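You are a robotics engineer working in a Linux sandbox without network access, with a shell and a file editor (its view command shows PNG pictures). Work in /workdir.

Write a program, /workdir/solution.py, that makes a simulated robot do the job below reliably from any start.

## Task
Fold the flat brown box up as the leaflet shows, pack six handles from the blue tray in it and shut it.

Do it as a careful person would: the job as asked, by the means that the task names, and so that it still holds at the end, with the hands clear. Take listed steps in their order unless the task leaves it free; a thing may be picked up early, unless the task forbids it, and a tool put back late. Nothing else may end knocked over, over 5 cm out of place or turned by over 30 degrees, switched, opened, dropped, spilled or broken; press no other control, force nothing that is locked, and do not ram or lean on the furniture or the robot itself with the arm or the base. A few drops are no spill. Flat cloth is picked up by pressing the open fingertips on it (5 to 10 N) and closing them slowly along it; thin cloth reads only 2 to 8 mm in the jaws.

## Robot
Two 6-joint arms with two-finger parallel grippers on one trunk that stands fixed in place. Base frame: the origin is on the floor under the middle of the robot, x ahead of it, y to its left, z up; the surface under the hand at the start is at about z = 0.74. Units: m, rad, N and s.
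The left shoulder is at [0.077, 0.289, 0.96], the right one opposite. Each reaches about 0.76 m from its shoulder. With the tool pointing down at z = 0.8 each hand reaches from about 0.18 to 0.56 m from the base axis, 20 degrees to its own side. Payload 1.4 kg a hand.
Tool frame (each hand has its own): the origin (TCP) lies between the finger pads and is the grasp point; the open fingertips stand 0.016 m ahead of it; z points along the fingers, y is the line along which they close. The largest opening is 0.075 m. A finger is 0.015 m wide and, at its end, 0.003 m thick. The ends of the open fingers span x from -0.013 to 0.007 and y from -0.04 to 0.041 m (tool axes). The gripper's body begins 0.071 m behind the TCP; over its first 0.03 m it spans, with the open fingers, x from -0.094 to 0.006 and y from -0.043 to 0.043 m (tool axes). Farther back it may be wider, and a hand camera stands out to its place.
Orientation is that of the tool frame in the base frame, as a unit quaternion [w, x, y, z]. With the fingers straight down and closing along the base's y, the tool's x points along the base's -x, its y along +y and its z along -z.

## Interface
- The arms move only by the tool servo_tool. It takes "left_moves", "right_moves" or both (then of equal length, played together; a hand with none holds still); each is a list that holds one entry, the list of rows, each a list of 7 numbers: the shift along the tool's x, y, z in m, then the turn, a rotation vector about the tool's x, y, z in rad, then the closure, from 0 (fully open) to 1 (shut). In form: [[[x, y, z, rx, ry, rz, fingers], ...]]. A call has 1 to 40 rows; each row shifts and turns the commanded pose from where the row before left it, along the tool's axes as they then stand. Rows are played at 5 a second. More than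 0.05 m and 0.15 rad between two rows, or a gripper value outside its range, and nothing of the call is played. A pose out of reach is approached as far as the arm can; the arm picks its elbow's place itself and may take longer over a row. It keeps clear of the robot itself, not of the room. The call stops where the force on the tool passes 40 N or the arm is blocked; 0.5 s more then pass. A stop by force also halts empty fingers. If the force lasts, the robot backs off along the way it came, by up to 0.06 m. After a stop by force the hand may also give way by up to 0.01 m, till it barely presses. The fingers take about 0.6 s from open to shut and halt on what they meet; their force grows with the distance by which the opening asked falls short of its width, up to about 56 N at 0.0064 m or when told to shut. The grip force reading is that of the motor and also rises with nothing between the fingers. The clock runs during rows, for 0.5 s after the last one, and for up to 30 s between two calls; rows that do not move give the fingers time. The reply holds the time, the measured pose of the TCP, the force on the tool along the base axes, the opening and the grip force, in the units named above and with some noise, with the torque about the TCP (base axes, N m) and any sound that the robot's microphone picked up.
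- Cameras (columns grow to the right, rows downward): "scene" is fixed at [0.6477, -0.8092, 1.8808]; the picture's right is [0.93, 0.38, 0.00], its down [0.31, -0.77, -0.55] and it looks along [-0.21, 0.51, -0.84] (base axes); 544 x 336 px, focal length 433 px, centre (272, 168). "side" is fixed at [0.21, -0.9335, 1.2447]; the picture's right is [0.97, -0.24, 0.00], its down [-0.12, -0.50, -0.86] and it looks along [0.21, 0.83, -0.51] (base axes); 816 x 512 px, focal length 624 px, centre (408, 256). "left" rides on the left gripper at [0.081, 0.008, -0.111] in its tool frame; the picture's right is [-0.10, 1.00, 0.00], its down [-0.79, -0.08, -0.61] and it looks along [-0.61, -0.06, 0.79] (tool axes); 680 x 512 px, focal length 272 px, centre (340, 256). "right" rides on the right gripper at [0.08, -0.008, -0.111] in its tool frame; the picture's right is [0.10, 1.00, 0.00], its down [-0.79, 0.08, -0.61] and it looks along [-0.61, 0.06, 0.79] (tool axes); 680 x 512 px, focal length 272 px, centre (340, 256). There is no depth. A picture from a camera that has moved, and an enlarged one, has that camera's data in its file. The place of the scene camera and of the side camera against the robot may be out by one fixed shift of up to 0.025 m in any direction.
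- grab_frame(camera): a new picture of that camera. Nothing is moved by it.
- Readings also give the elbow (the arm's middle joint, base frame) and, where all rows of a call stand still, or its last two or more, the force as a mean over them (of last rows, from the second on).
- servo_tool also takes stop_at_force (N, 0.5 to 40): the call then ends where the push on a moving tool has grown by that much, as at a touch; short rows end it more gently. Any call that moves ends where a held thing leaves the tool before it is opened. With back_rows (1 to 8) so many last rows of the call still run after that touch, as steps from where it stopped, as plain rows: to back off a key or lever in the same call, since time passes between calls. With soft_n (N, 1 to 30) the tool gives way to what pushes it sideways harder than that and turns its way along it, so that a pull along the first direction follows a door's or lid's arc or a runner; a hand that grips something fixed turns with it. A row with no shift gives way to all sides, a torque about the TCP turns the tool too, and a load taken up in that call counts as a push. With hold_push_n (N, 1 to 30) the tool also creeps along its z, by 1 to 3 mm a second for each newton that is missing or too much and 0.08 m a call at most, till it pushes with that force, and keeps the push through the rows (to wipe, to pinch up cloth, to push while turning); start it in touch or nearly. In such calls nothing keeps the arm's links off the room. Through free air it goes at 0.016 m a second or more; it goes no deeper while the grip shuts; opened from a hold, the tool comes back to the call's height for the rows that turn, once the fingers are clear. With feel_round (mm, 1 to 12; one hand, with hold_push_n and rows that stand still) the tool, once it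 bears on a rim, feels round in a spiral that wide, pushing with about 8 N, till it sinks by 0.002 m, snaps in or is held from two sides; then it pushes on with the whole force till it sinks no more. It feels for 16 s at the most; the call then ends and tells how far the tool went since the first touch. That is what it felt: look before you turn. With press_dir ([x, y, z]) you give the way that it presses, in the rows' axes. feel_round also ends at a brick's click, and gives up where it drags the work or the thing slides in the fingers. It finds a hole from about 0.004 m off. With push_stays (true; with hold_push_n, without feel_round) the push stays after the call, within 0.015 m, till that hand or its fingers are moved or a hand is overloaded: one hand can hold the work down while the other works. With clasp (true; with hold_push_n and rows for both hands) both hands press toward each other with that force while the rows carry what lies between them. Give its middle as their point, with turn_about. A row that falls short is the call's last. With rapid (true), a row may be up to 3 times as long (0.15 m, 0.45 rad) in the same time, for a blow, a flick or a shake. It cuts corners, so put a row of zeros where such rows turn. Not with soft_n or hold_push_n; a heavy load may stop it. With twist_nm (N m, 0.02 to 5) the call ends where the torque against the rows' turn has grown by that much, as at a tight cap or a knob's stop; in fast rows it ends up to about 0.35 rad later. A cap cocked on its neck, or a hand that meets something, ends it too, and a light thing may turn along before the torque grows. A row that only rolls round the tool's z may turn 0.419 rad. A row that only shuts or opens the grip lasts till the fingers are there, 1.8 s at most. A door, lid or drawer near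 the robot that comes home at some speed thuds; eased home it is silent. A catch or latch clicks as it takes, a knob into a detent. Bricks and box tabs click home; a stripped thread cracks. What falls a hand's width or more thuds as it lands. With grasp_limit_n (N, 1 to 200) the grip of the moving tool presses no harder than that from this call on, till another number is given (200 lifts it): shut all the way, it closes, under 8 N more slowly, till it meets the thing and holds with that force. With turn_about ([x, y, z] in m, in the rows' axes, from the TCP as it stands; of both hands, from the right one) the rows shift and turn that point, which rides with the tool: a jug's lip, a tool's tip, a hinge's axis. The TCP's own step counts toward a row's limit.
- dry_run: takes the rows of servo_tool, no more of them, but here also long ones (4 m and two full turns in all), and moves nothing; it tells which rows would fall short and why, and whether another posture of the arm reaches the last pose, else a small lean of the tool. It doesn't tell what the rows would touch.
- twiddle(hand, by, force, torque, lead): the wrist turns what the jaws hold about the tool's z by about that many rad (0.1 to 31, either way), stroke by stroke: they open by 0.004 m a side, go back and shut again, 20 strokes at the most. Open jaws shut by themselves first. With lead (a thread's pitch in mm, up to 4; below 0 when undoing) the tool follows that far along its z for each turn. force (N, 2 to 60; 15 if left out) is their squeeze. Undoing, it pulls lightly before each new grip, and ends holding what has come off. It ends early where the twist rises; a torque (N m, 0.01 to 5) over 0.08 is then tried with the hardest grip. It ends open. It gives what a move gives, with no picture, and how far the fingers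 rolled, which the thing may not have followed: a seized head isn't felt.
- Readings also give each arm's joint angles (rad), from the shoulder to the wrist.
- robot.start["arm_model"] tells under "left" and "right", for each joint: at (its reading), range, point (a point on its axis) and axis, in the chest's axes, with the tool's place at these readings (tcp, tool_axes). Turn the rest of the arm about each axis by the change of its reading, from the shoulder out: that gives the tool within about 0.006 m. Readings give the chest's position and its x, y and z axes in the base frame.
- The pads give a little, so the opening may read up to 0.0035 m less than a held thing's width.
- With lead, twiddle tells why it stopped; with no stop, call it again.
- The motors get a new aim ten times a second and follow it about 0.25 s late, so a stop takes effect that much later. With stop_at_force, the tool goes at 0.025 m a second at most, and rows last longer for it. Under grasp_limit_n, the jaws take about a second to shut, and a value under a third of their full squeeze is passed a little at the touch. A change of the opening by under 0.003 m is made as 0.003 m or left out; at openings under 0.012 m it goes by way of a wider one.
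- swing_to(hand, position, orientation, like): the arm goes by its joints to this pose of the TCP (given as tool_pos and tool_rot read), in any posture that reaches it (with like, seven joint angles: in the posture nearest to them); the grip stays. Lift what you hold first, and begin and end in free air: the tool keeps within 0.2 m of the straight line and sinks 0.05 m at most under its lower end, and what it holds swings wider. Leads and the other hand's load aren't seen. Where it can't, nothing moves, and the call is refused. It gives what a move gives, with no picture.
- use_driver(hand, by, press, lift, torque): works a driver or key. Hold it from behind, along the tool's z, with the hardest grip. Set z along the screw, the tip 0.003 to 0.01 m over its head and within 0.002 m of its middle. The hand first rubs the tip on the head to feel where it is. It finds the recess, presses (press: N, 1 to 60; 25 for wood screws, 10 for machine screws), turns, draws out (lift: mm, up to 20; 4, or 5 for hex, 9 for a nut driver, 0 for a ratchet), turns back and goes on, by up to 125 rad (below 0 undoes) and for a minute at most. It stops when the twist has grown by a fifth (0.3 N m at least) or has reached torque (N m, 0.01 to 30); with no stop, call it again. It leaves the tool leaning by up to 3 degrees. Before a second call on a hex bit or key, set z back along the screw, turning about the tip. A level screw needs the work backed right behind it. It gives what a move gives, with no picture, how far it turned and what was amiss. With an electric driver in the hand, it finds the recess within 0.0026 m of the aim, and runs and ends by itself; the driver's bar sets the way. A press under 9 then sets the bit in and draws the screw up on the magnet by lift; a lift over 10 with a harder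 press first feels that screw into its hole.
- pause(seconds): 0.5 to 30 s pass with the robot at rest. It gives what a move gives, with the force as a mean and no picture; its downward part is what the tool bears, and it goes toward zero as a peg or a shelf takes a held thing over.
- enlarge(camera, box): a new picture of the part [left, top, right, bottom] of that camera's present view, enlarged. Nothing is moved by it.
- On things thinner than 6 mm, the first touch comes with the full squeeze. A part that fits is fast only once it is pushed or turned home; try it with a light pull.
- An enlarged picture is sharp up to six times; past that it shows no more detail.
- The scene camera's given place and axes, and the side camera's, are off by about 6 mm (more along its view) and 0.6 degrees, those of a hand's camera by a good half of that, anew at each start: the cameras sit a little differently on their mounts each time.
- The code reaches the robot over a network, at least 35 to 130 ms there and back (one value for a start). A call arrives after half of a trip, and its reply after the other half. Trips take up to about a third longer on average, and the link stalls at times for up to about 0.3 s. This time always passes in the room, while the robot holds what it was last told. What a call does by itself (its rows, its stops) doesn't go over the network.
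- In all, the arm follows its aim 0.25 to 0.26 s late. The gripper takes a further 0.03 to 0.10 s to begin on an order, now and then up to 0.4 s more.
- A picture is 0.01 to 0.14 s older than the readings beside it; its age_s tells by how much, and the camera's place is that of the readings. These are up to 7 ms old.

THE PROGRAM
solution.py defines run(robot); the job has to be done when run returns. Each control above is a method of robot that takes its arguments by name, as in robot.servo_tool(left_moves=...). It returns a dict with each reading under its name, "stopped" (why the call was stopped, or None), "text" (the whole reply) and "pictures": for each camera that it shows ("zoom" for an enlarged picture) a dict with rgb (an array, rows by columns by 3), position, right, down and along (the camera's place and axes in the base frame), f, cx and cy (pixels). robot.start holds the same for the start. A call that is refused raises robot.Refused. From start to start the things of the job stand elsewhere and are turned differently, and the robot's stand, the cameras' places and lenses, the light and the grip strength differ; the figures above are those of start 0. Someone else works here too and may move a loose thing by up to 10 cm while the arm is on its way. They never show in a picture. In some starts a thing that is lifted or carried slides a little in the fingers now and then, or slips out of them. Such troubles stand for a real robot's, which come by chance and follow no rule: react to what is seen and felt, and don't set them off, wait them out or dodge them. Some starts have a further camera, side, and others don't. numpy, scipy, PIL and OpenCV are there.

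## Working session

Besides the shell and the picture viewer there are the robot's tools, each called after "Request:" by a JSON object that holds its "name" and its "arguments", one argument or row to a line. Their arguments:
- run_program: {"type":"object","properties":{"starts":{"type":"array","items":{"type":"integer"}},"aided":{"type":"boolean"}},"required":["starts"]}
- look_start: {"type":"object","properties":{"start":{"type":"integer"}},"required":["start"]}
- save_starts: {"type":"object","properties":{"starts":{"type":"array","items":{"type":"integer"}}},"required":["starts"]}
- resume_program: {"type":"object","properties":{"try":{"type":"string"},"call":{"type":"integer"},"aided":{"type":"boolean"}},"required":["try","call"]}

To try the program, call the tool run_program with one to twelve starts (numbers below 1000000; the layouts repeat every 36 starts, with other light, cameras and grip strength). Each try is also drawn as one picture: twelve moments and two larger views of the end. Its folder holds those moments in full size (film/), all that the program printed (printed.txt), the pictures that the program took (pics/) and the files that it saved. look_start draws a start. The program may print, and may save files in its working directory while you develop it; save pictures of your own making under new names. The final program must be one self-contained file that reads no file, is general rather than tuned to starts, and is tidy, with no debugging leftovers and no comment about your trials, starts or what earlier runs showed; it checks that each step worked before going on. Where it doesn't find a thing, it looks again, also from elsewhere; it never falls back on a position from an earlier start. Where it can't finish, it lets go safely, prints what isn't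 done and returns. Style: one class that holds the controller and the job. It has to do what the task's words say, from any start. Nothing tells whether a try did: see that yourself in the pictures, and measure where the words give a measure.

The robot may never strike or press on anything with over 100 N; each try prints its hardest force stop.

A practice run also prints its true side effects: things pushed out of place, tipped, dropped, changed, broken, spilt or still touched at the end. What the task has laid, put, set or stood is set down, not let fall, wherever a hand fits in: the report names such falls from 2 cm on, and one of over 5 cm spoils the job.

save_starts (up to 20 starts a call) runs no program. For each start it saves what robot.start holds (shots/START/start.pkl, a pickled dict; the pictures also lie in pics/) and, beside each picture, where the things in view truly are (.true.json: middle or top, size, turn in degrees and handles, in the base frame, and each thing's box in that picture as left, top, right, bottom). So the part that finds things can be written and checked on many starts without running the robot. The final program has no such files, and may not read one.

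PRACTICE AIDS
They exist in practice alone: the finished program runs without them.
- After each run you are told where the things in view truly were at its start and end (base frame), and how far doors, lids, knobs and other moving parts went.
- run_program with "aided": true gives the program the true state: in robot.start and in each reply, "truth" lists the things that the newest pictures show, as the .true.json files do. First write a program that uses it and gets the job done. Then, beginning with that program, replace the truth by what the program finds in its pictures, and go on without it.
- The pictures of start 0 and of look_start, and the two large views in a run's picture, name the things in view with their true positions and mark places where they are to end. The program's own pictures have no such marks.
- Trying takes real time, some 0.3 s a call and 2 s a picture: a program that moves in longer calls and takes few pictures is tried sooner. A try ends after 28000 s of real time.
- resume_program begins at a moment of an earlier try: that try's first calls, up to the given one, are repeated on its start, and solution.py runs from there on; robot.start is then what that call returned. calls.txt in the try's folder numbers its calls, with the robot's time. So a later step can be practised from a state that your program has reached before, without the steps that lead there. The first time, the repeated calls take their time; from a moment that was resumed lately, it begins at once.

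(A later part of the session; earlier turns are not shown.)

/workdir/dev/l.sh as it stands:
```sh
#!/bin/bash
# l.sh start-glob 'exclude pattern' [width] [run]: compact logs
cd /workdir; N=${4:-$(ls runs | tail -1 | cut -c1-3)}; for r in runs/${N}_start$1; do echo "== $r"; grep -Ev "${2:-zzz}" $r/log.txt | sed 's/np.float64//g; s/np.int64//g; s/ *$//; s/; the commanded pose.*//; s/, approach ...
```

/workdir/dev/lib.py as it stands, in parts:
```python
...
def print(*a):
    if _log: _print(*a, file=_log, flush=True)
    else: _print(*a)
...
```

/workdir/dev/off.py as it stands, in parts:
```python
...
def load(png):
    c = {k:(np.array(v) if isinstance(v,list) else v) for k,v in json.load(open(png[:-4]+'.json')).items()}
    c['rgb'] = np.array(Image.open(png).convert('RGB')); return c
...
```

Request:
{"name": "run_program", "arguments": {
  "starts": [1,3,11],
  "aided": true
}}

```text
start 1: the program ran to its end; ended at 867 s after 488 calls; force stops 0; side effects: none; picture: runs/072_start1/film.png
truly, at the start (base frame, m): flat brown box middle [0.52, -0.174, 0.741], turned 171.0 degrees; handle middle [0.445, 0.177, 0.757], turned 93.0 degrees; flat brown box inside top [0.52, -0.176, 0.743], turned 171.0 degrees; handle middle [0.537, 0.113, 0.757], turned 92.0 degrees; handle middle [0.53, 0.185, 0.757], turned 100.0 degrees; handle middle [0.452, 0.105, 0.757], turned 103.0 degrees; handle middle [0.614, 0.193, 0.757], turned 89.0 degrees; handle middle [0.621, 0.121, 0.757], turned 99.0 degrees; flat brown box right front ear middle [0.426, -0.056, 0.741], turned to -0.0 degrees (shut 90.0, open 0.0); flat brown box right side middle [0.411, -0.158, 0.741], turned to 0.0 degrees (shut 90.0, open 0.0); flat brown box right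 back ear middle [0.396, -0.257, 0.741], turned to 0.0 degrees (shut 90.0, open 0.0); flat brown box front wall middle [0.535, -0.075, 0.741], turned to -0.0 degrees (shut 90.0, open 0.0); flat brown box wall top middle [0.539, -0.047, 0.742], turned to -0.0 degrees (shut 90.0, open 0.0); flat brown box inner wall middle [0.543, -0.021, 0.742], turned to -0.0 degrees (shut 90.0, open 0.0); flat brown box back wall middle [0.505, -0.274, 0.741], turned to 0.0 degrees (shut 90.0, open 0.0); flat brown box right lid wing middle [0.391, -0.356, 0.741], turned to 0.0 degrees (shut 90.0, open 0.0)
truly, at the end (base frame, m): flat brown box middle [0.375, -0.105, 0.741], turned 163.0 degrees; handle middle [0.445, 0.177, 0.757], turned 93.0 degrees; flat brown box inside top [0.374, -0.107, 0.743], turned 163.0 degrees; handle middle [0.537, 0.113, 0.757], turned 92.0 degrees; handle middle [0.53, 0.185, 0.757], turned 100.0 degrees; handle middle [0.452, 0.105, 0.757], turned 103.0 degrees; handle middle [0.614, 0.193, 0.757], turned 89.0 degrees; handle middle [0.621, 0.121, 0.757], turned 99.0 degrees; flat brown box left lid wing middle [0.405, -0.315, 0.78], turned to 65.4 degrees (shut 90.0, open 0.0); flat brown box lid flap middle [0.293, -0.374, 0.788], turned to 0.1 degrees (shut 90.0, open 0.0); flat brown box lid middle [0.318, -0.29, 0.764], turned to 11.8 degrees (shut 90.0, open 0.0); flat brown box left back ear middle [0.41, -0.194, 0.766], turned to 86.2 degrees (shut 90.0, open 0.0); flat brown box back wall middle [0.345, -0.202, 0.743], turned to 3.7 degrees (shut 90.0, open 0.0); flat brown box right lid wing middle [0.222, -0.264, 0.764], turned to 0.0 degrees (shut 90.0, open 0.0); flat brown box right back ear middle [0.296, -0.157, 0.766], turned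 to 90.8 degrees (shut 90.0, open 0.0); flat brown box left side middle [0.458, -0.131, 0.766], turned to 88.6 degrees (shut 90.0, open 0.0)
truly, parts that move: flat brown box right front ear turns from 90 (shut) to 0 (open) degrees: -0 at the start, -6.7 to 156.6 on the way, 89.6 at the end; flat brown box right side turns from 90 (shut) to 0 (open) degrees: 0 at the start, 0 to 139.3 on the way, 88.6 at the end; flat brown box right back ear turns from 90 (shut) to 0 (open) degrees: 0 at the start, -6.7 to 156.7 on the way, 90.8 at the end; flat brown box front wall turns from 90 (shut) to 0 (open) degrees: -0 at the start, -0 to 91.4 on the way, 89.5 at the end; flat brown box wall top turns from 90 (shut) to 0 (open) degrees: -0 at the start, -0.2 to 97.1 on the way, 77.6 at the end; flat brown box inner wall turns from 90 (shut) to 0 (open) degrees: -0 at the start, -0 to 108.4 on the way, 101.4 at the end; flat brown box back wall turns from 90 (shut) to 0 (open) degrees: 0 at the start, -1.9 to 90.5 on the way, 3.7 at the end; flat brown box right lid wing turns from 90 (shut) to 0 (open) degrees: 0 at the start, 0 to 0 on the way, 0 at the end

start 3: the program ran to its end; ended at 414 s after 236 calls; force stops 0; side effects: none; picture: runs/072_start3/film.png
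truly, at the start (base frame, m): flat brown box middle [0.418, -0.295, 0.741], turned -180.0 degrees; handle middle [0.489, 0.003, 0.757], turned -160.0 degrees; flat brown box inside top [0.418, -0.297, 0.743], turned -180.0 degrees; handle middle [0.419, -0.013, 0.757], turned -170.0 degrees; handle middle [0.383, 0.153, 0.757], turned -174.0 degrees; handle middle [0.401, 0.07, 0.757], turned -163.0 degrees; handle middle [0.471, 0.086, 0.757], turned -171.0 degrees; handle middle [0.453, 0.169, 0.757], turned -164.0 degrees; flat brown box right front ear middle [0.307, -0.193, 0.741], turned to -0.0 degrees (shut 90.0, open 0.0); flat brown box front wall middle [0.418, -0.194, 0.741], turned to -0.0 degrees (shut 90.0, open 0.0); flat brown box wall top middle [0.417, -0.167, 0.741], turned to -0.0 degrees (shut 90.0, open 0.0); flat brown box right side middle [0.308, -0.296, 0.741], turned to 0.0 degrees (shut 90.0, open 0.0); flat brown box inner wall middle [0.417, -0.14, 0.741], turned to 0.0 degrees (shut 90.0, open 0.0); flat brown box right back ear middle [0.308, -0.396, 0.741], turned to 0.0 degrees (shut 90.0, open 0.0); flat brown box left front ear middle [0.528, -0.192, 0.741], turned to -0.0 degrees (shut 90.0, open 0.0); flat brown box back wall middle [0.419, -0.396, 0.741], turned to -0.0 degrees (shut 90.0, open 0.0)
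truly, at the end (base frame, m): flat brown box middle [0.422, -0.258, 0.742], turned -174.0 degrees; handle middle [0.489, 0.003, 0.757], turned -160.0 degrees; flat brown box inside top [0.422, -0.259, 0.743], turned -174.0 degrees; handle middle [0.431, -0.013, 0.757], turned -168.0 degrees; handle middle [0.383, 0.154, 0.757], turned -174.0 degrees; handle middle [0.401, 0.071, 0.757], turned -163.0 degrees; handle middle [0.471, 0.086, 0.757], turned -171.0 degrees; handle middle [0.453, 0.169, 0.757], turned -164.0 degrees; flat brown box right side middle [0.333, -0.266, 0.765], turned to 81.9 degrees (shut 90.0, open 0.0); flat brown box left side middle [0.512, -0.248, 0.765], turned to 80.7 degrees (shut 90.0, open 0.0); flat brown box left front ear middle [0.476, -0.176, 0.77], turned to 85.2 degrees (shut 90.0, open 0.0); flat brown box back wall middle [0.432, -0.358, 0.741], turned to 0.0 degrees (shut 90.0, open 0.0); flat brown box right back ear middle [0.343, -0.366, 0.765], turned to -0.2 degrees (shut 90.0, open 0.0); flat brown box front wall middle [0.412, -0.157, 0.742], turned to -0.0 degrees (shut 90.0, open 0.0); flat brown box right front ear middle [0.323, -0.165, 0.765], turned to -0.2 degrees (shut 90.0, open 0.0); flat brown box left back ear middle [0.523, -0.348, 0.765], turned to -0.9 degrees (shut 90.0, open 0.0)
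truly, parts that move: flat brown box right front ear turns from 90 (shut) to 0 (open) degrees: -0 at the start, -9.7 to -0 on the way, -0.2 at the end; flat brown box front wall turns from 90 (shut) to 0 (open) degrees: -0 at the start, -0 to 1.1 on the way, -0 at the end; flat brown box wall top turns from 90 (shut) to 0 (open) degrees: -0 at the start, -0.1 to 0.1 on the way, -0 at the end; flat brown box right side turns from 90 (shut) to 0 (open) degrees: 0 at the start, 0 to 140.9 on the way, 81.9 at the end; flat brown box inner wall turns from 90 (shut) to 0 (open) degrees: 0 at the start, 0 to 0.1 on the way, 0 at the end; flat brown box right back ear turns from 90 (shut) to 0 (open) degrees: 0 at the start, -9.9 to 0.2 on the way, -0.2 at the end; flat brown box left front ear turns from 90 (shut) to 0 (open) degrees: -0 at the start, -9.2 to 145.6 on the way, 85.2 at the end; flat brown box back wall turns from 90 (shut) to 0 (open) degrees: -0 at the start, -0.2 to 0.1 on the way, 0 at the end

start 11: the program ran to its end; ended at 752 s after 429 calls; force stops 0; side effects: none; picture: runs/072_start11/film.png
truly, at the start (base frame, m): flat brown box middle [0.354, -0.103, 0.741], turned -177.0 degrees; handle middle [0.352, 0.262, 0.757], turned -110.0 degrees; flat brown box inside top [0.354, -0.104, 0.743], turned -177.0 degrees; handle middle [0.507, 0.193, 0.757], turned -106.0 degrees; handle middle [0.478, 0.127, 0.757], turned -116.0 degrees; handle middle [0.4, 0.162, 0.757], turned -109.0 degrees; handle middle [0.323, 0.196, 0.757], turned -120.0 degrees; handle middle [0.43, 0.227, 0.757], turned -117.0 degrees; flat brown box right front ear middle [0.238, -0.006, 0.741], turned to -0.0 degrees (shut 90.0, open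 0.0); flat brown box front wall middle [0.348, -0.002, 0.741], turned to -0.0 degrees (shut 90.0, open 0.0); flat brown box wall top middle [0.347, 0.025, 0.741], turned to -0.0 degrees (shut 90.0, open 0.0); flat brown box inner wall middle [0.345, 0.052, 0.741], turned to 0.0 degrees (shut 90.0, open 0.0); flat brown box right side middle [0.244, -0.109, 0.741], turned to 0.0 degrees (shut 90.0, open 0.0); flat brown box left front ear middle [0.459, 0.006, 0.741], turned to -0.0 degrees (shut 90.0, open 0.0); flat brown box right back ear middle [0.249, -0.209, 0.741], turned to 0.0 degrees (shut 90.0, open 0.0); flat brown box left side middle [0.465, -0.096, 0.741], turned to 0.0 degrees (shut 90.0, open 0.0)
truly, at the end (base frame, m): flat brown box middle [0.36, -0.099, 0.742], turned 169.0 degrees; handle middle [0.352, 0.262, 0.757], turned -110.0 degrees; flat brown box inside top [0.36, -0.101, 0.743], turned 169.0 degrees; handle middle [0.507, 0.193, 0.757], turned -106.0 degrees; handle middle [0.478, 0.127, 0.757], turned -116.0 degrees; handle middle [0.4, 0.162, 0.757], turned -109.0 degrees; handle middle [0.323, 0.197, 0.757], turned -120.0 degrees; handle middle [0.43, 0.228, 0.757], turned -117.0 degrees; flat brown box right front ear middle [0.314, -0.015, 0.769], turned to 88.7 degrees (shut 90.0, open 0.0); flat brown box right side middle [0.272, -0.083, 0.765], turned to 81.9 degrees (shut 90.0, open 0.0); flat brown box inner wall middle [0.38, 0.008, 0.777], turned to 61.8 degrees (shut 90.0, open 0.0); flat brown box left front ear middle [0.435, -0.037, 0.77], turned to 86.6 degrees (shut 90.0, open 0.0); flat brown box right back ear middle [0.285, -0.159, 0.769], turned to 90.3 degrees (shut 90.0, open 0.0); flat brown box left side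 middle [0.449, -0.116, 0.765], turned to 80.4 degrees (shut 90.0, open 0.0); flat brown box left back ear middle [0.409, -0.185, 0.77], turned to 85.5 degrees (shut 90.0, open 0.0); flat brown box front wall middle [0.379, -0.001, 0.747], turned to 14.0 degrees (shut 90.0, open 0.0)
truly, parts that move: flat brown box right front ear turns from 90 (shut) to 0 (open) degrees: -0 at the start, -7.6 to 155.9 on the way, 88.7 at the end; flat brown box front wall turns from 90 (shut) to 0 (open) degrees: -0 at the start, -0 to 91.3 on the way, 14 at the end; flat brown box wall top turns from 90 (shut) to 0 (open) degrees: -0 at the start, -0.2 to 98.5 on the way, 57.5 at the end; flat brown box inner wall turns from 90 (shut) to 0 (open) degrees: 0 at the start, 0 to 109.7 on the way, 61.8 at the end; flat brown box right side turns from 90 (shut) to 0 (open) degrees: 0 at the start, 0 to 139.9 on the way, 81.9 at the end; flat brown box left front ear turns from 90 (shut) to 0 (open) degrees: -0 at the start, -0.6 to 147.5 on the way, 86.6 at the end; flat brown box right back ear turns from 90 (shut) to 0 (open) degrees: 0 at the start, -7.9 to 156.7 on the way, 90.3 at the end; flat brown box left side turns from 90 (shut) to 0 (open) degrees: 0 at the start, 0 to 139.9 on the way, 80.4 at the end
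```

```bash
cd /workdir; bash dev/l.sh 1 '^follow|choose|^-- ck|^pinned|survey|^pinch|^hold' 150 072 | tail -n +8
```

```text
   arrange  [ 531. -173.   -3.] [ 390. -190.    4.]
off     r #82 carried [ 384. -191.    4.] [-83 -4 69|-113 -4 71] F -1 -1 -0 gap 30.0 g 0 box 386 -193 5 t0 fs=1
off     r #90 nipped [67 5 37|142 4 33] F -1 1 0 gap 75.2 g 0 box 385 -193 5 t0 fs=14
st      r #103 lifted [51 1 33|114 1 28] F 8 -0 0 gap 63.6 g 3 box 385 -194 5 t0 fs=51
st      r #113 over [18 -0 25|58 -0 25] F 4 0 5 gap 40.4 g 3 box 385 -194 4 t0 fs=139 ffe=-9 fbe=-9
off     r #119 far side [57 -1 90|97 -1 90] F 0 1 -0 gap 40.0 g 0 box 385 -194 4 t0 fs=82 ffe=-1 fbe=-1
over    r #133 far front ear [69 41 22|67 42 23] F -2 1 13 gap 2.4 g 50 box 387 -198 5 t0 fs=87 ffe=148
off     r #139 far front ear [59 62 80|59 87 80] F 0 1 -0 gap 25.2 g 0 box 387 -198 5 t0 fs=81 ffe=86
over    r #154 far back ear [65 -42 22|67 -41 21] F 0 -1 12 gap 2.8 g 50 box 386 -198 5 t0 fs=87 fbe=146
off     r #160 far back ear [59 -85 79|59 -59 79] F -1 -1 0 gap 25.2 g 0 box 386 -198 5 t0 fs=80 fbe=85
over    r #177 far back ear [65 -44 21|68 -42 21] F -1 -1 11 gap 2.8 g 50 box 386 -198 5 t0 fs=87 fbe=145
off     r #183 far back ear [60 -86 77|60 -61 77] F -1 0 -0 gap 25.2 g 0 box 386 -198 5 t0 fs=80 fbe=86
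over    r #197 near back ear [-72 -35 23|-74 -34 23] F 2 1 10 gap 2.0 g 50 box 386 -198 5 t0 ns=89 nbe=157
off     r #203 near back ear [-59 -84 81|-59 -59 81] F 0 1 -0 gap 25.2 g 0 box 386 -198 5 t0 ns=81 nbe=90
over    r #218 near front ear [-75 37 22|-73 38 22] F 2 -1 8 gap 2.0 g 50 box 386 -198 5 t0 ns=88 nfe=157
off     r #224 near front ear [-76 59 75|-76 84 74] F -0 0 0 gap 25.2 g 0 box 386 -198 5 t0 ns=82 nfe=90
st      l #253 [-9 73 76] F 2 0 0  box 386 -199 4 t0 front=90 rim=6 inner=5 ns=91 ffe=90
off     l #258 [-13 164 106] F -0 -0 -0  box 386 -199 4 t0 front=43 rim=1 inner=1 ns=82 ffe=86
   arrange  [ 387. -195.    4.] [ 370. -100.  -14.]
off     r #283 carried [ 371. -104.  -14.] [-73 1 69|-103 1 69] F 2 1 -1 gap 30.0 g 0 box 373 -106 -14 t0
st      l #308 [-11 41 27|-11 77 12] F -4 3 5 gap 39.2 g 1 box 374 -108 -14 t0 front=90 rim=92 inner=40 fs=90 ns=90 ffe=92 nfe=92
st      l #314 [-11 42 26|-11 79 11] F 1 -0 2 gap 39.2 g 1 box 374 -108 -14 t0 front=88 rim=95 inner=38 ffe=90 nfe=90
   NOTE 319 stopped in row 2 (left hand): the held thing left the tool
st      l #320 [-9 52 20|-9 70 19] F -0 1 1 gap 18.0 g 3 box 374 -115 -14 t0 rim=79 inner=86
clamp   l #321 15 [-9 53 20|-9 69 19] F 1 -0 0 gap 16.0 g 6
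   NOTE 322 stopped in row 1 (left hand): the held thing left the tool
clamp   l #322 12 [-9 55 20|-9 66 20] F -1 -0 -1 gap 10.8 g 6
clamp   l #323 9 [-9 56 20|-9 66 20] F 1 1 0 gap 10.0 g 21
clamp   l #324 13 [-9 54 20|-9 67 20] F 0 0 -0 gap 12.8 g 0
clamp   l #325 8 [-9 56 20|-9 65 20] F 1 0 0 gap 9.6 g 28
st      l #326 [-9 56 20|-9 65 20] F 1 0 0 gap 9.6 g 28 box 374 -119 -14 t0 front=90 rim=70 inner=108
   jump [  2. -13.   1.]
   BAD LOOK 0.5955672840759005
off     l #330 [-14 60 71|-14 90 70] F 8 -4 -1 gap 29.6 g 0 box 374 -118 -14 t0
st      r #354 [-4 -288 5] F -0 -1 -1  box 376 -116 -14 t0 rim=72 back=5 lid=4
st      r #365 [-1 -129 36] F -0 -2 0  box 376 -114 -14 t0 back=23 lid=28
st      r #373 [1 -72 47] F -1 -5 5  box 376 -113 -14 t0 back=90 lid=16 fbe=91
off     l #380 [1 57 78|1 87 78] F 0 0 -1 gap 29.6 g 0 box 375 -111 -16 t0 rim=75 inner=104
   tight  right -10
   NOTE 381 right hand out of reach: row 11 (row 11: the arm would meet the other arm; short by 0.024 m and 0.035 rad)
   lost  out of reach
over    r #405 far wing [72 -153 132|69 -154 131] F 2 -0 1 gap 2.4 g 40 box 375 -111 -16 t0 rim=77 inner=102 back=38 fbe=86 fw=114
off     r #411 far wing [102 -191 171|79 -182 178] F -0 1 -0 gap 25.2 g 0 box 375 -111 -16 t0 fw=66
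off     r #429 far wing [75 -180 176|99 -184 172] F -0 1 -0 gap 24.8 g 0 box 375 -111 -16 t0 back=26 lid=14
off     r #449 far wing [81 -218 149|104 -224 141] F 0 -1 -0 gap 24.8 g 0 box 375 -109 -16 t0 back=20 lid=12
off     r #469 far wing [88 -236 134|110 -242 126] F -1 0 1 gap 24.8 g 0 box 375 -108 -17 t0 back=12
off     r #488 far wing [86 -251 113|109 -256 104] F -1 0 0 gap 24.8 g 0 box 375 -105 -17 t0 back=4
UNFINISHED the far wing does not stay in
```

```bash
cd /workdir && bash dev/l.sh 3 '^follow|^-- ck|^pinned|survey|^pinch|^hold' 150 072 | tail -n 32 | head -22;  bash dev/l.sh 11 '^follow|^-- ck|^pinned|survey|^pinch|^hold' 150 072 | awk '/near front ear/{f=1} f' | head -50
```

```text
   choose left (((-40.0), 84), (-15, 20), 90) room 0.24 free 16 apart 22 share 0.95
st      r #112 lifted [49 21 32|113 21 28] F 8 -1 -2 gap 63.6 g 3 box 418 -254 4 t0 fs=49
st      r #122 over [16 19 26|56 19 26] F 4 -0 7 gap 40.0 g 2 box 417 -255 3 t0 fs=140 ffe=-7 fbe=-7
off     r #128 far side [58 20 92|98 20 92] F 1 -1 0 gap 39.6 g 0 box 417 -254 3 t0 fs=82 ffe=-1 fbe=-1
   choose right (1, 0, (-0.603841707908435), 157) room 0.27 free 67 apart 26 share 1.00
   choose left ((-55, 160), (0, 33), 225) room 0.52 free 19 apart 26 share 1.00
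   NOTE 139 the left forearm leant on something, up to 5 N
over    r #141 far front ear [67 42 21|65 43 21] F -1 2 13 gap 2.4 g 51 box 422 -256 6 t0 fs=87 ffe=146
   jump [ 3. -3.  3.]
off     r #147 far front ear [58 63 77|59 88 77] F -3 -1 -2 gap 25.2 g 0 box 422 -256 6 t0 fs=81 ffe=85
   choose right (1, 0, (85.24978181641455), 157) room 0.37 free 67 apart 43 share 1.00
   choose left ((-55, 160), (0, 12), 225) room 0.38 free 36 apart 43 share 1.00
   NOTE 158 right hand out of reach: row 1 (row 1: joint 4 at its end (1 is at the shoulder); short by 0.009 m and 0.052 rad)
   lost  out of reach
   NOTE 164 right hand out of reach: row 1 (row 1: joint 4 at its end (1 is at the shoulder); short by 0.004 m and 0.035 rad)
   choose right (1, 0, (85.1624547605958), 157) room 0.39 free 67 apart 47 share 1.00
   choose left ((0, 160), (0, 23), 225) room 0.50 free 30 apart 47 share 1.00
   NOTE 179 right hand out of reach: row 1 (row 1: joint 4 at its end (1 is at the shoulder); short by 0.009 m and 0.052 rad)
   lost  out of reach
   choose right (1, 0, (85.40912614536144), 157) room 0.39 free 67 apart 40 share 1.00
   choose left ((-55, 160), (0, 23), 180) room 0.73 free 37 apart 40 share 1.00
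   NOTE 200 right hand out of reach: row 1 (row 1: joint 4 at its end (1 is at the shoulder); short by 0.009 m and 0.052 rad)
over    r #194 near front ear [-73 37 22|-71 38 22] F 1 -0 10 gap 2.4 g 35 box 389 -193 4 t0 ns=88 nfe=156
off     r #200 near front ear [-69 60 76|-70 85 76] F -0 -1 -0 gap 25.2 g 0 box 389 -193 4 t0 ns=82 nfe=90
   choose left (10, 1, 0) room 0.79 free 34 apart 35 share 1.00
   choose right ('near side', 0, -1, 0) room 0.31 free 24 apart 35 share 1.00
st      l #230 [-8 75 76] F -1 3 0  box 390 -194 4 t0 front=88 rim=6 inner=5 ns=90 ffe=89
off     l #235 [-13 168 104] F -0 -0 -1  box 388 -194 4 t0 front=42 rim=1 inner=1 ns=82 ffe=87
   arrange  [ 389. -194.    4.] [ 370. -100.  -14.]
   choose right ('far side', 0, -1, 0) room 0.27 free 24
   BAD LOOK 0.5601687029687423
off     r #257 carried [ 370. -100.  -14.] [100 -4 69|70 -4 70] F -1 -0 -0 gap 30.1 g 0 box 370 -101 -14 t0
   choose left (10, 1, 0) room 0.61 free 38 apart 23 share 1.00
   choose right ('near side', 0, 1, -20) room 0.66 free 9 apart 23 share 1.00
st      l #282 [-10 45 41|-10 81 26] F 0 3 7 gap 39.2 g 0 box 370 -102 -14 t0 front=91 rim=89 inner=14 fs=90 ns=90 ffe=96 nfe=96
st      l #288 [-10 46 38|-10 82 23] F 0 0 7 gap 39.2 g 1 box 370 -102 -14 t0 rim=98 inner=11 ffe=93 nfe=93
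st      l #294 [-10 53 16|-10 74 15] F 3 -2 3 gap 21.0 g 7 box 369 -104 -14 t0 front=89 rim=96 inner=64 ffe=90 nfe=90
clamp   l #295 15 [-9 54 18|-9 72 17] F -1 1 3 gap 17.8 g 26
clamp   l #296 12 [-9 53 18|-9 69 18] F 2 0 3 gap 15.7 g 36
clamp   l #297 9 [-9 59 16|-9 69 16] F 0 -1 2 gap 9.8 g 8
clamp   l #298 13 [-12 59 13|-12 72 13] F -0 -0 0 gap 12.6 g 0
clamp   l #299 8 [-12 61 12|-12 71 12] F -1 1 2 gap 9.8 g 13
st      l #300 [-12 61 12|-12 71 12] F -1 1 2 gap 9.8 g 13 box 369 -108 -14 t0 rim=69 inner=109 fs=88
   BAD LOOK 0.4338872158603394
off     l #304 [-13 52 61|-13 83 61] F -1 0 -1 gap 30.4 g 1 box 370 -95 -14 t8 front=87 inner=78 ns=88
   choose right (0, -1, 0) room 0.45 free 20 apart 106 share 1.00
   choose left ('front', 0, 1, 0) room 0.23 free 23 apart 106 share 1.00
   lost  no wall between the fingers
   arrange  [ 361. -129.  -14.] [ 370. -100.  -14.]
   choose right ('far side', 0, -1, 0) room 0.37 free 23
off     r #354 carried [371. -99. -14.] [103 -1 72|72 -1 72] F 1 -1 -1 gap 30.1 g 0 box 371 -100 -14 t0 front=21 rim=58 inner=62 fs=82 ns=82 ffe=85 nf
   choose right (0, -1, 0) room 0.46 free 18 apart 163 share 1.00
   choose left ('front', 0, 1, -12) room 0.44 free 11 apart 163 share 0.99
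   lost  no wall between the fingers
   choose right (0, -1, -12) room 0.14 free 25 apart 163 share 1.00
   choose left ('front', 0, 1, -12) room 0.39 free 2 apart 163 share 1.00
   BAD LOOK 0.5759351880137752
   lost  no wall between the fingers
   NOTE 392 right hand out of reach: row 3 (row 3: joint 4 at its end (1 is at the shoulder); short by 0.018 m and 0.0 rad)
   lost  while clearing
   choose right (0, -1, 12) room 0.45 free 6 apart 164 share 1.00
   choose left ('front', 0, 1, 0) room 0.24 free -2 apart 164 share 0.99
   lost  no wall between the fingers
UNFINISHED the back wall is not raised
```

```bash
cd /workdir && grep -l -i click runs/*/log.txt | tr '\n' ' '; for f in $(grep -l -i click runs/*/log.txt | tail -3); do echo == $f; grep -i -B9 -A5 click $f | cut -c1-170; done; sed -n '/#300/,/#320/p' runs/072_start1/log.txt | cut -c1-140
```

```text
runs/042_start5/log.txt == runs/042_start5/log.txt
0 gap 22.0 g 16 88.6 88.1 74.6 tab 55.1 3.2 [-6. 58.  8.] [1.8, 0.4, -2.9]
   NOTE 255 stopped in row 2 (left hand): the held thing left the tool; the commanded pose is now the measured one
15 gap 15.2 g 0 89.5 78.4 100.5 tab 68.9 1.6 [-7. 65. 14.] [-0.2, 0.0, -0.3]
12 gap 12.0 g 0 89.5 78.8 100.1 tab 68.9 1.6 [-7. 64. 13.] [0.4, 1.0, -0.2]
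9 gap 9.6 g 6 89.6 79.4 101.0 tab 70.2 1.5 [-8. 65. 13.] [-1.7, 1.3, 0.8]
13 gap 13.6 g 0 89.5 79.5 99.5 tab 69.0 1.5 [-8. 65. 13.] [-1.4, 3.1, 0.4]
   NOTE 267 heard: click, click
8 gap 8.8 g 31 89.6 80.4 100.1 tab 70.2 1.4 [-7. 64. 14.] [1.4, -1.4, 1.1]
12 gap 12.0 g 0 89.5 80.3 98.8 tab 69.0 1.4 [-7. 63. 12.] [1.7, -2.8, -0.5]
follow  l #300 [ 0.  -4.4 -1.9] [ 0. -4.  2.] [-10 66 73] F -2 6 2  
follow  l #301 [ 0.  -4.9 -2.1] [ 0. -3.  2.] [-10 65 73] F -1 6 2  
follow  l #302 [ 0.1 -5.7 -2.1] [-0.  5. -1.] [-10 56 73|-10 89 49] F 3 4 3 gap 40.4 g 0 
follow  l #303 [-0.1 -4.  -2.8] [ 0.  1. -4.] [-10 53 73|-10 93 44] F -1 3 4 gap 49.2 g 0 
follow  l #304 [ 0.  -3.7 -5.1] [ 0.  2. -3.] [-10 48 66|-10 91 36] F 0 3 6 gap 52.4 g 1 
follow  l #305 [ 0.1 -3.2 -6.6] [-0.  2. -3.] [-10 45 59|-9 86 31] F -1 3 7 gap 49.6 g 1 
follow  l #306 [ 0.1 -2.7 -8.4] [-0.  0. -3.] [-10 45 51|-10 84 29] F -2 3 9 gap 44.8 g 1 
follow  l #307 [ 0.1 -3.  -9.3] [ 1.  5. 13.] [-11 41 27|-11 77 12] F -4 3 5 gap 39.2 g 1 
st      l #308 [-11 41 27|-11 77 12] F -4 3 5 gap 39.2 g 1 box 374 -108 -14 t0 front=90 rim=92 inner=40 fs=90 ns=90 ffe=92 nfe=92
follow  l #309 [ 0.  -1.5 -6.1] [ 1.  3. 14.] [-11 42 26|-11 78 11] F 0 0 2 gap 38.8 g 1 
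st      l #314 [-11 42 26|-11 79 11] F 1 -0 2 gap 39.2 g 1 box 374 -108 -14 t0 front=88 rim=95 inner=38 ffe=90 nfe=90
follow  l #315 [-0.3  0.3 -4.7] [ 2. -3.  7.] [-12 48 25|-12 84 16] F -0 -0 4 gap 37.2 g 2 
follow  l #316 [-0.2  0.  -4.1] [ 2. -3.  5.] [-12 50 20|-12 83 15] F 2 -0 3 gap 33.6 g 2 
follow  l #317 [-0.1 -0.3 -3.1] [ 2. -2.  2.] [-12 51 16|-12 81 15] F -1 0 3 gap 30.4 g 2 
follow  l #318 [ 0.  -0.5 -1.6] [ 2. -2.  1.] [-12 53 15|-12 79 15] F 0 0 2 gap 26.4 g 4 
   NOTE 319 stopped in row 2 (left hand): the held thing left the tool; the commanded pose is now the measured one
follow  l #319 [ 0.1 -0.7 -0.1] [-1.  7. -5.] [-9 52 20|-9 70 19] F -0 1 1 gap 18.0 g 3 
st      l #320 [-9 52 20|-9 70 19] F -0 1 1 gap 18.0 g 3 box 374 -115 -14 t0 rim=79 inner=86
```

```bash
cd /workdir && grep -n "tab" dev/src_old/* dev/src_064/* src/e*.py 2>/dev/null | grep -v "table\|a tab" | head -5 | cut -c1-260; grep -B24 -i click runs/042_start5/log.txt | head -19 | cut -c1-130; python3 - <<'E'
import json
t=json.load(open('/workdir/shots/0/pics/000_scene.true.json'))
t=t if isinstance(t,list) else t['things']
for x in t:
    if 'inner' in x['name'] or 'wall top' in x['name']: print({k:v for k,v in x.items() if k not in('box',)})
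E
ls runs | tr '\n' ' ' | cut -c1-1200
```

```text
dev/src_064/d_job.py:258:        """Stands the front wall up, rolls the inner wall over the ears and squeezes its tabs into their slots."""
0 gap 22.0 g 16 88.6 88.1 74.6 tab 55.1 3.2 [-6. 58.  8.] [1.8, 0.4, -2.9]
   NOTE 255 stopped in row 2 (left hand): the held thing left the tool; the commanded pose is now the measured one
15 gap 15.2 g 0 89.5 78.4 100.5 tab 68.9 1.6 [-7. 65. 14.] [-0.2, 0.0, -0.3]
12 gap 12.0 g 0 89.5 78.8 100.1 tab 68.9 1.6 [-7. 64. 13.] [0.4, 1.0, -0.2]
9 gap 9.6 g 6 89.6 79.4 101.0 tab 70.2 1.5 [-8. 65. 13.] [-1.7, 1.3, 0.8]
13 gap 13.6 g 0 89.5 79.5 99.5 tab 69.0 1.5 [-8. 65. 13.] [-1.4, 3.1, 0.4]
   NOTE 267 heard: click, click
{'name': 'flat brown box wall top', 'centre': [0.384, -0.103, 0.741], 'moves': 'turns', 'axis': [1.0, 0.01, 0.0], 'pivot': [0.384, -0.107, 0.741], 'now': -0.0, 'shut_open': [90.0, 0.0]}
{'name': 'flat brown box inner wall', 'centre': [0.384, -0.076, 0.741], 'handles': [[0.384, -0.061, 0.741]], 'moves': 'turns', 'axis': [1.0, 0.01, 0.0], 'pivot': [0.384, -0.1, 0.741], 'now': 0.0, 'shut_open': [90.0, 0.0]}
002_start0 003_start0 004_start0 005_start12 006_start12 007_start12 008_start12 009_start12 010_start14 011_start14 012_start14 013_start12 014_start12 015_start12 016_start12 017_start12 018_start12 019_start12 020_start12 021_start12 022_start12 023_start0 023_start10 024_start0 024_start10 024_start15 024_start18 024_start5 024_start7 025_start0 025_start5 026_start5 027_start5 028_start5 029_start5 030_start5 031_start5 032_start5 033_start5 034_start5 035_start5 036_start5 037_start5 038_start5 039_start5 040_start5 041_start5 042_start5 043_start5 044_start5 045_start5 046_start5 047_start5 048_start5 049_start5 050_start5 051_start5 052_start5 053_start5 054_start5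 055_start5 056_start5 057_start5 058_start0 058_start1 058_start4 058_start5 059_start5 060_start0 061_start0 062_start0 063_start0 064_start0 064_start2 064_start3 064_start7 065_start0 065_start5 066_start5 067_start0 067_start11 067_start14 067_start3 068_start5 069_start0 069_start11 069_start14 069_start3 070_start14 071_start14 072_start1 072_start11 072_start3 
```

```bash
cd /workdir && grep -l wing runs/04[3-9]*/log.txt runs/05*/log.txt | tr '\n' ' '; for r in 047 048 049 050 051; do echo == $r; grep -h -i "wing\|choose\|best" runs/${r}_start5/log.txt | head -14 | cut -c1-170; done; grep -A3 'choose right.*157' runs/072_start1/log.txt | tail -8 | cut -c1-150; grep -n "wing" dev/src_old/*.py | cut -c1-220 | head
```

```text
runs/045_start5/log.txt runs/053_start5/log.txt == 047
== 048
== 049
   choose left ('far', 40, -1, -20) room 0.01 free -6
   choose right -12 room 0.76 free 33
   choose left ('near', 30, 1, -25) room 0.92 free 15
== 050
== 051
   choose left ('front', 0, 1, -12) room 0.35 free 42
   choose left ((0, 35), (0, 12), 90) room 0.30 free 12 apart 166 share 1.00
pinned  l #456 [-1 37 4] F -0 1 14  
pinch   r #464 far wing [94 -196 98] F 1 -2 1  
--
   choose right (1, 0, np.float64(65.54261792897033), 157) room 0.28 free 26 apart 180 share 1.00
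   choose left ((0, 35), (0, 12), 90) room 0.31 free 12 apart 180 share 1.00
pinned  l #475 [-0 36 4] F 1 -1 14  
pinch   r #483 far wing [95 -209 80] F 2 -2 0  
dev/src_old/b_vis.py:27:        table[name + ' wing'] = ('lid', (k * 82, -200), 90 - 90 * k,
dev/src_old/b_vis.py:197:    swings = [difference(camera(state + step), camera(state)) / 1e-5 for step in np.eye(count)[:-3] * 1e-5]
dev/src_old/b_vis.py:207:        motions = [-swing[:3] - np.cross(swing[3:], P - C[:3, 3]) for swing in swings]
dev/src_old/e3.py:7:    for side in ('far','near'): d.fold_flap('right', side+' wing', 39.3, (0,-15,15))
dev/src_old/x_dev.py:6:TN = {'front wall':'front','wall top':'rim','inner wall':'inner','back wall':'back','lid':'lid','lid flap':'flap','left side':'far side','right side':'near side','left front ear':'far front ear','r
```

```bash
cd /workdir; wc -l src/*.py; cat src/b.sh; cat src/a_geo.py
```

```text
  203 src/a_geo.py
  275 src/b_vis.py
  345 src/c_ctl.py
  555 src/d_job.py
   10 src/e1.py
   59 src/e2.py
   59 src/e2_front.py
   23 src/e3.py
   32 src/e4.py
    5 src/e5.py
    6 src/e6.py
   18 src/e7.py
  100 src/x_dev.py
 1690 total
#!/bin/bash
cd /workdir/src; cat a_geo.py b_vis.py c_ctl.py d_job.py "$@" > ../solution.py; python3 -m py_compile ../solution.py
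"""Folds a flat mailer box, packs the six handles from the blue tray into it and shuts it.

Lengths are in metres and hinge angles in degrees, except where a name or a docstring says millimetres.
The box frame has its origin on the table under the middle of the base, u toward the side wall that is
farther from the robot, v toward the front wall and z up.
"""
import collections
import itertools
import re

import cv2
import numpy as np
from scipy.ndimage import map_coordinates
from scipy.spatial.distance import cdist
from scipy.spatial.transform import Rotation

A, inv, norm, rad, deg = np.array, np.linalg.inv, np.linalg.norm, np.radians, np.degrees
TABLE = 0.74
UP = A([0, 0, 1.0])


# ---------------------------------------------------------------- geometry

def mm(*values):
    return A(values, float) / 1000


def unit(vector):
    return A(vector, float) / norm(vector)


def rot(vector):
    return Rotation.from_rotvec(A(vector, float)).as_matrix()


def rotvec(R):
    return Rotation.from_matrix(R).as_rotvec()


def pose(point=(0, 0, 0), R=np.eye(3)):
    T = np.eye(4)
    T[:3, :3], T[:3, 3] = R, point
    return T


def move(T, points):
    return A(points) @ T[:3, :3].T + T[:3, 3]


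def turn_about(point, vector):
    R = rot(vector)
    return pose(point - R @ point, R)


def axes(z, x):
    z = unit(z)
    x = unit(A(x, float) - np.dot(x, z) * z)
    return np.c_[x, np.cross(z, x), z]


def raised(T, millimetres):
    return pose(UP * millimetres / 1000) @ T


def difference(T, T0):
    """The shift and the turn that lead from T0 to T, in the axes that both are given in."""
    return np.r_[T[:3, 3] - T0[:3, 3], rotvec(T[:3, :3] @ T0[:3, :3].T)]


def nudged(T, change):
    return pose(T[:3, 3] + change[:3], rot(change[3:]) @ T[:3, :3])


def place_pose(place):
    return pose([place[0], place[1], TABLE], rot(UP * place[2]))


# ---------------------------------------------------------------- the arms

HANDS = ('left', 'right')
SHOULDER = {'left': A([0.06, 0.3, 0.96]), 'right': A([0.06, -0.3, 0.96])}
UPPER_ARM, FOREARM, FOREARM_BEND = 0.264, 0.2523, 0.2405
WRIST_RANGE = A([1.536, 1.536, 2.059])
STIFFNESS = A([80, 80, 80, 10, 10, 10.0])
MOST_GIVE = (0.1, 0.26)  # a command that lies much farther from the tool (m, rad) counts as a blocked arm
TIP = pose([0, 0, 0.016])
PLATE_CORNER = A([0.18, 0.45, 0.845])


def forward(hand, q):
    """The TCP's pose for the six joint angles."""
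    out, across = A([np.cos(q[0]), np.sin(q[0]), 0]), A([-np.sin(q[0]), np.cos(q[0]), 0])
    way = lambda pitch: np.sin(pitch) * out + np.cos(pitch) * UP
    link = way(q[1] + q[2] + q[3])
    wrist = SHOULDER[hand] + 0.02 * out + UPPER_ARM * way(q[1]) + FOREARM * way(q[1] + q[2] - FOREARM_BEND) + 0.074 * link
    z = np.cos(q[4]) * link + np.sin(q[4]) * across
    x = rot(z * q[5]) @ np.cross(across, link)
    return pose(wrist + 0.1665 * z + 0.044 * x, np.c_[x, np.cross(z, x), z])


def joint_angles(hand, T):
    """The joint angles for one or many poses of the TCP, the room left to the limits and the slack in the arm."""
    x, z = T[..., :3, 0], T[..., :3, 2]
    wrist = T[..., :3, 3] - 0.1665 * z - 0.044 * x - SHOULDER[hand]
    heading = np.arctan2(wrist[..., 1], wrist[..., 0])
    out = np.stack([np.cos(heading), np.sin(heading), 0 * heading], -1)
    dot = lambda a, b: np.sum(a * b, -1)
    pitch = np.arctan2(dot(z, out), z[..., 2]) % (2 * np.pi)
    ahead, above = dot(wrist, out) - 0.02 - 0.074 * np.sin(pitch), wrist[..., 2] - 0.074 * np.cos(pitch)
    span = np.hypot(ahead, above)
    bend = np.arccos(np.clip((span ** 2 - UPPER_ARM ** 2 - FOREARM ** 2) / (2 * UPPER_ARM * FOREARM), -1, 1))
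    lift = np.arctan2(ahead, above) - np.arctan2(FOREARM * np.sin(bend), UPPER_ARM + FOREARM * np.cos(bend))
    level = np.cos(pitch)[..., None] * out - np.sin(pitch)[..., None] * UP
    q = np.stack([heading, lift, bend + FOREARM_BEND, pitch - lift - bend - FOREARM_BEND,
                  np.arcsin(np.clip(dot(z, np.cross(UP, out)), -1, 1)), np.arctan2(dot(np.cross(level, x), z), dot(level, x))], -1)
    slack = UPPER_ARM + FOREARM - span
    return q, np.minimum.reduce([(WRIST_RANGE - abs(q[..., 3:])).min(-1), 3.05 - q[..., 2], 8 * slack]), slack


def posture(hand, T):
    """The joint angles for a pose of the TCP, with the joints' places and the Jacobian there."""
    q, room, slack = joint_angles(hand, T)
    out, across = A([np.cos(q[0]), np.sin(q[0]), 0]), A([-np.sin(q[0]), np.cos(q[0]), 0])
    way = lambda pitch: np.sin(pitch) * out + np.cos(pitch) * UP
    shoulder, link = SHOULDER[hand] + 0.02 * out, way(q[1:4].sum())
    wrist = move(T, [-0.044, 0, -0.1665])
    joints = A([SHOULDER[hand], shoulder, shoulder + UPPER_ARM * way(q[1]), wrist - 0.074 * link, wrist, wrist])
    shafts = A([UP, across, across, across, np.cross(link, across), T[:3, 2]])
    return dict(q=q, J=np.c_[np.cross(shafts, T[:3, 3] - joints), shafts].T, joints=joints, room=float(room), slack=slack)


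def eased(hand, T):
    """The pose, leant toward the shoulder about the TCP as far as the arm needs to reach it."""
    for _ in range(30):
        arm = posture(hand, T)
        if arm['slack'] > 0.012:
            break
        T = turn_about(T[:3, 3], -rad(1.5) * arm['J'][3:, 1]) @ T
    return T


# An arm's errors: the offsets of its six joint readings, and a shift of the whole arm.
JOINT_OFFSET = rad([0, -1.7, 2.3, 0, 0, 0])
JOINT_SPREAD = rad([0.5, 0.5, 0.5, 2.5, 2.5, 2.5])
SAG, SAG_LEVER = A([0, 0.09, -0.03, 0.09, 0.09, 0]), A([0, 0.33, 0.2, 0.03, 0, 0])
FINGER_SET = pose(mm(-1.1, -0.3, 0.7))


def sag(T, J):
    """How far each joint bends under the hand's weight, beyond what is usual."""
    weight = np.r_[-UP, np.cross(UP, T[:3, :3] @ [-0.04, 0, -0.1])]
    return SAG * (J.T @ weight - SAG_LEVER)


def true_tool(hand, reading, errors):
    """Where the TCP is when it is read at this pose."""
    arm = posture(hand, reading)
    return pose(errors[6:]) @ forward(hand, arm['q'] + errors[:6] + sag(reading, arm['J'])) @ FINGER_SET


HAND_BALLS = A([
    (0, 0, 8, 7), (-4, 0, -8, 11), (-14, 0, -2, 6), (-22, 0, -14, 8), (-8, 0, -28, 17), (-32, 0, -32, 11),
    (-12, 0, -50, 25), (-45, 0, -50, 22),
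    (-78, 0, -52, 17), (-12, 25, -75, 20), (-12, -25, -75, 20), (-45, 25, -75, 20), (-45, -25, -75, 20),
    (-78, 25, -78, 20), (-78, -25, -78, 20), (-44, 0, -110, 34), (-44, 0, -145, 34), (-44, 0, -178, 34),
    (20, 0, -118, 10), (50, 0, -115, 10), (80, 0, -111, 20)]) / 1000
ARM_MARGIN = np.repeat(mm(-3, 4, -5, 12), (15, 3, 3, 13))[:, None] * [0, 0, 0, 1]


def arm_balls(hand, T):
    """Balls (x, y, z, radius) that cover the hand and its arm."""
    arm = posture(hand, T)
    _, shoulder, elbow, knuckle, wrist, _ = arm['joints']
    shaft, back = arm['J'][3:, 4], np.cross(unit(knuckle - elbow), arm['J'][3:, 3])
    balls = [[*(wrist + 0.05 * shaft), 0.035], [*(knuckle + 0.045 * shaft + 0.02 * unit(wrist - knuckle)), 0.03],
             [*knuckle, 0.04]]
    balls += [[*(elbow + (knuckle - elbow) * t + back * 0.058 * (1 - t)), 0.035] for t in np.linspace(0, 0.85, 6)]
    balls += [[*(shoulder + (elbow - shoulder) * t), 0.042] for t in np.linspace(0.4, 1, 4)]
    return np.vstack([np.c_[move(T, HAND_BALLS[:, :3]), HAND_BALLS[:, 3]], balls])


def clearance(balls, others):
    balls, others = balls.reshape(-1, 4), others.reshape(-1, 4)
    return float(((cdist(balls[:, :3], others[:, :3]) - others[:, 3]).min(1, initial=1) - balls[:, 3]).min())


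def arm_clearance(balls, others):
    """How far two arms stay from where the robot would stop them."""
    return clearance(balls + ARM_MARGIN, others + ARM_MARGIN)


def body_clearance(balls):
    """How far an arm stays from the plate that it stands on, and, but for its fingers, from the table."""
    plate = norm(np.maximum(balls[..., :3] * [1, -1, 1] - PLATE_CORNER, 0), axis=-1) - balls[..., 3]
    return float(min(plate.min(), (balls[..., 7:, 2] - balls[..., 7:, 3]).min() - TABLE))


def give(arm, force, lever):
    """How far the joints' commands lead while the hand pushes at a lever from the TCP, and the share that is allowed."""
    lead = arm['J'].T @ np.r_[force, np.cross(lever, force)] / STIFFNESS
    way = arm['J'] @ lead
    share = 1 / max(1, norm(way[:3]) / MOST_GIVE[0], norm(way[3:]) / MOST_GIVE[1])
    return lead * share, share
```

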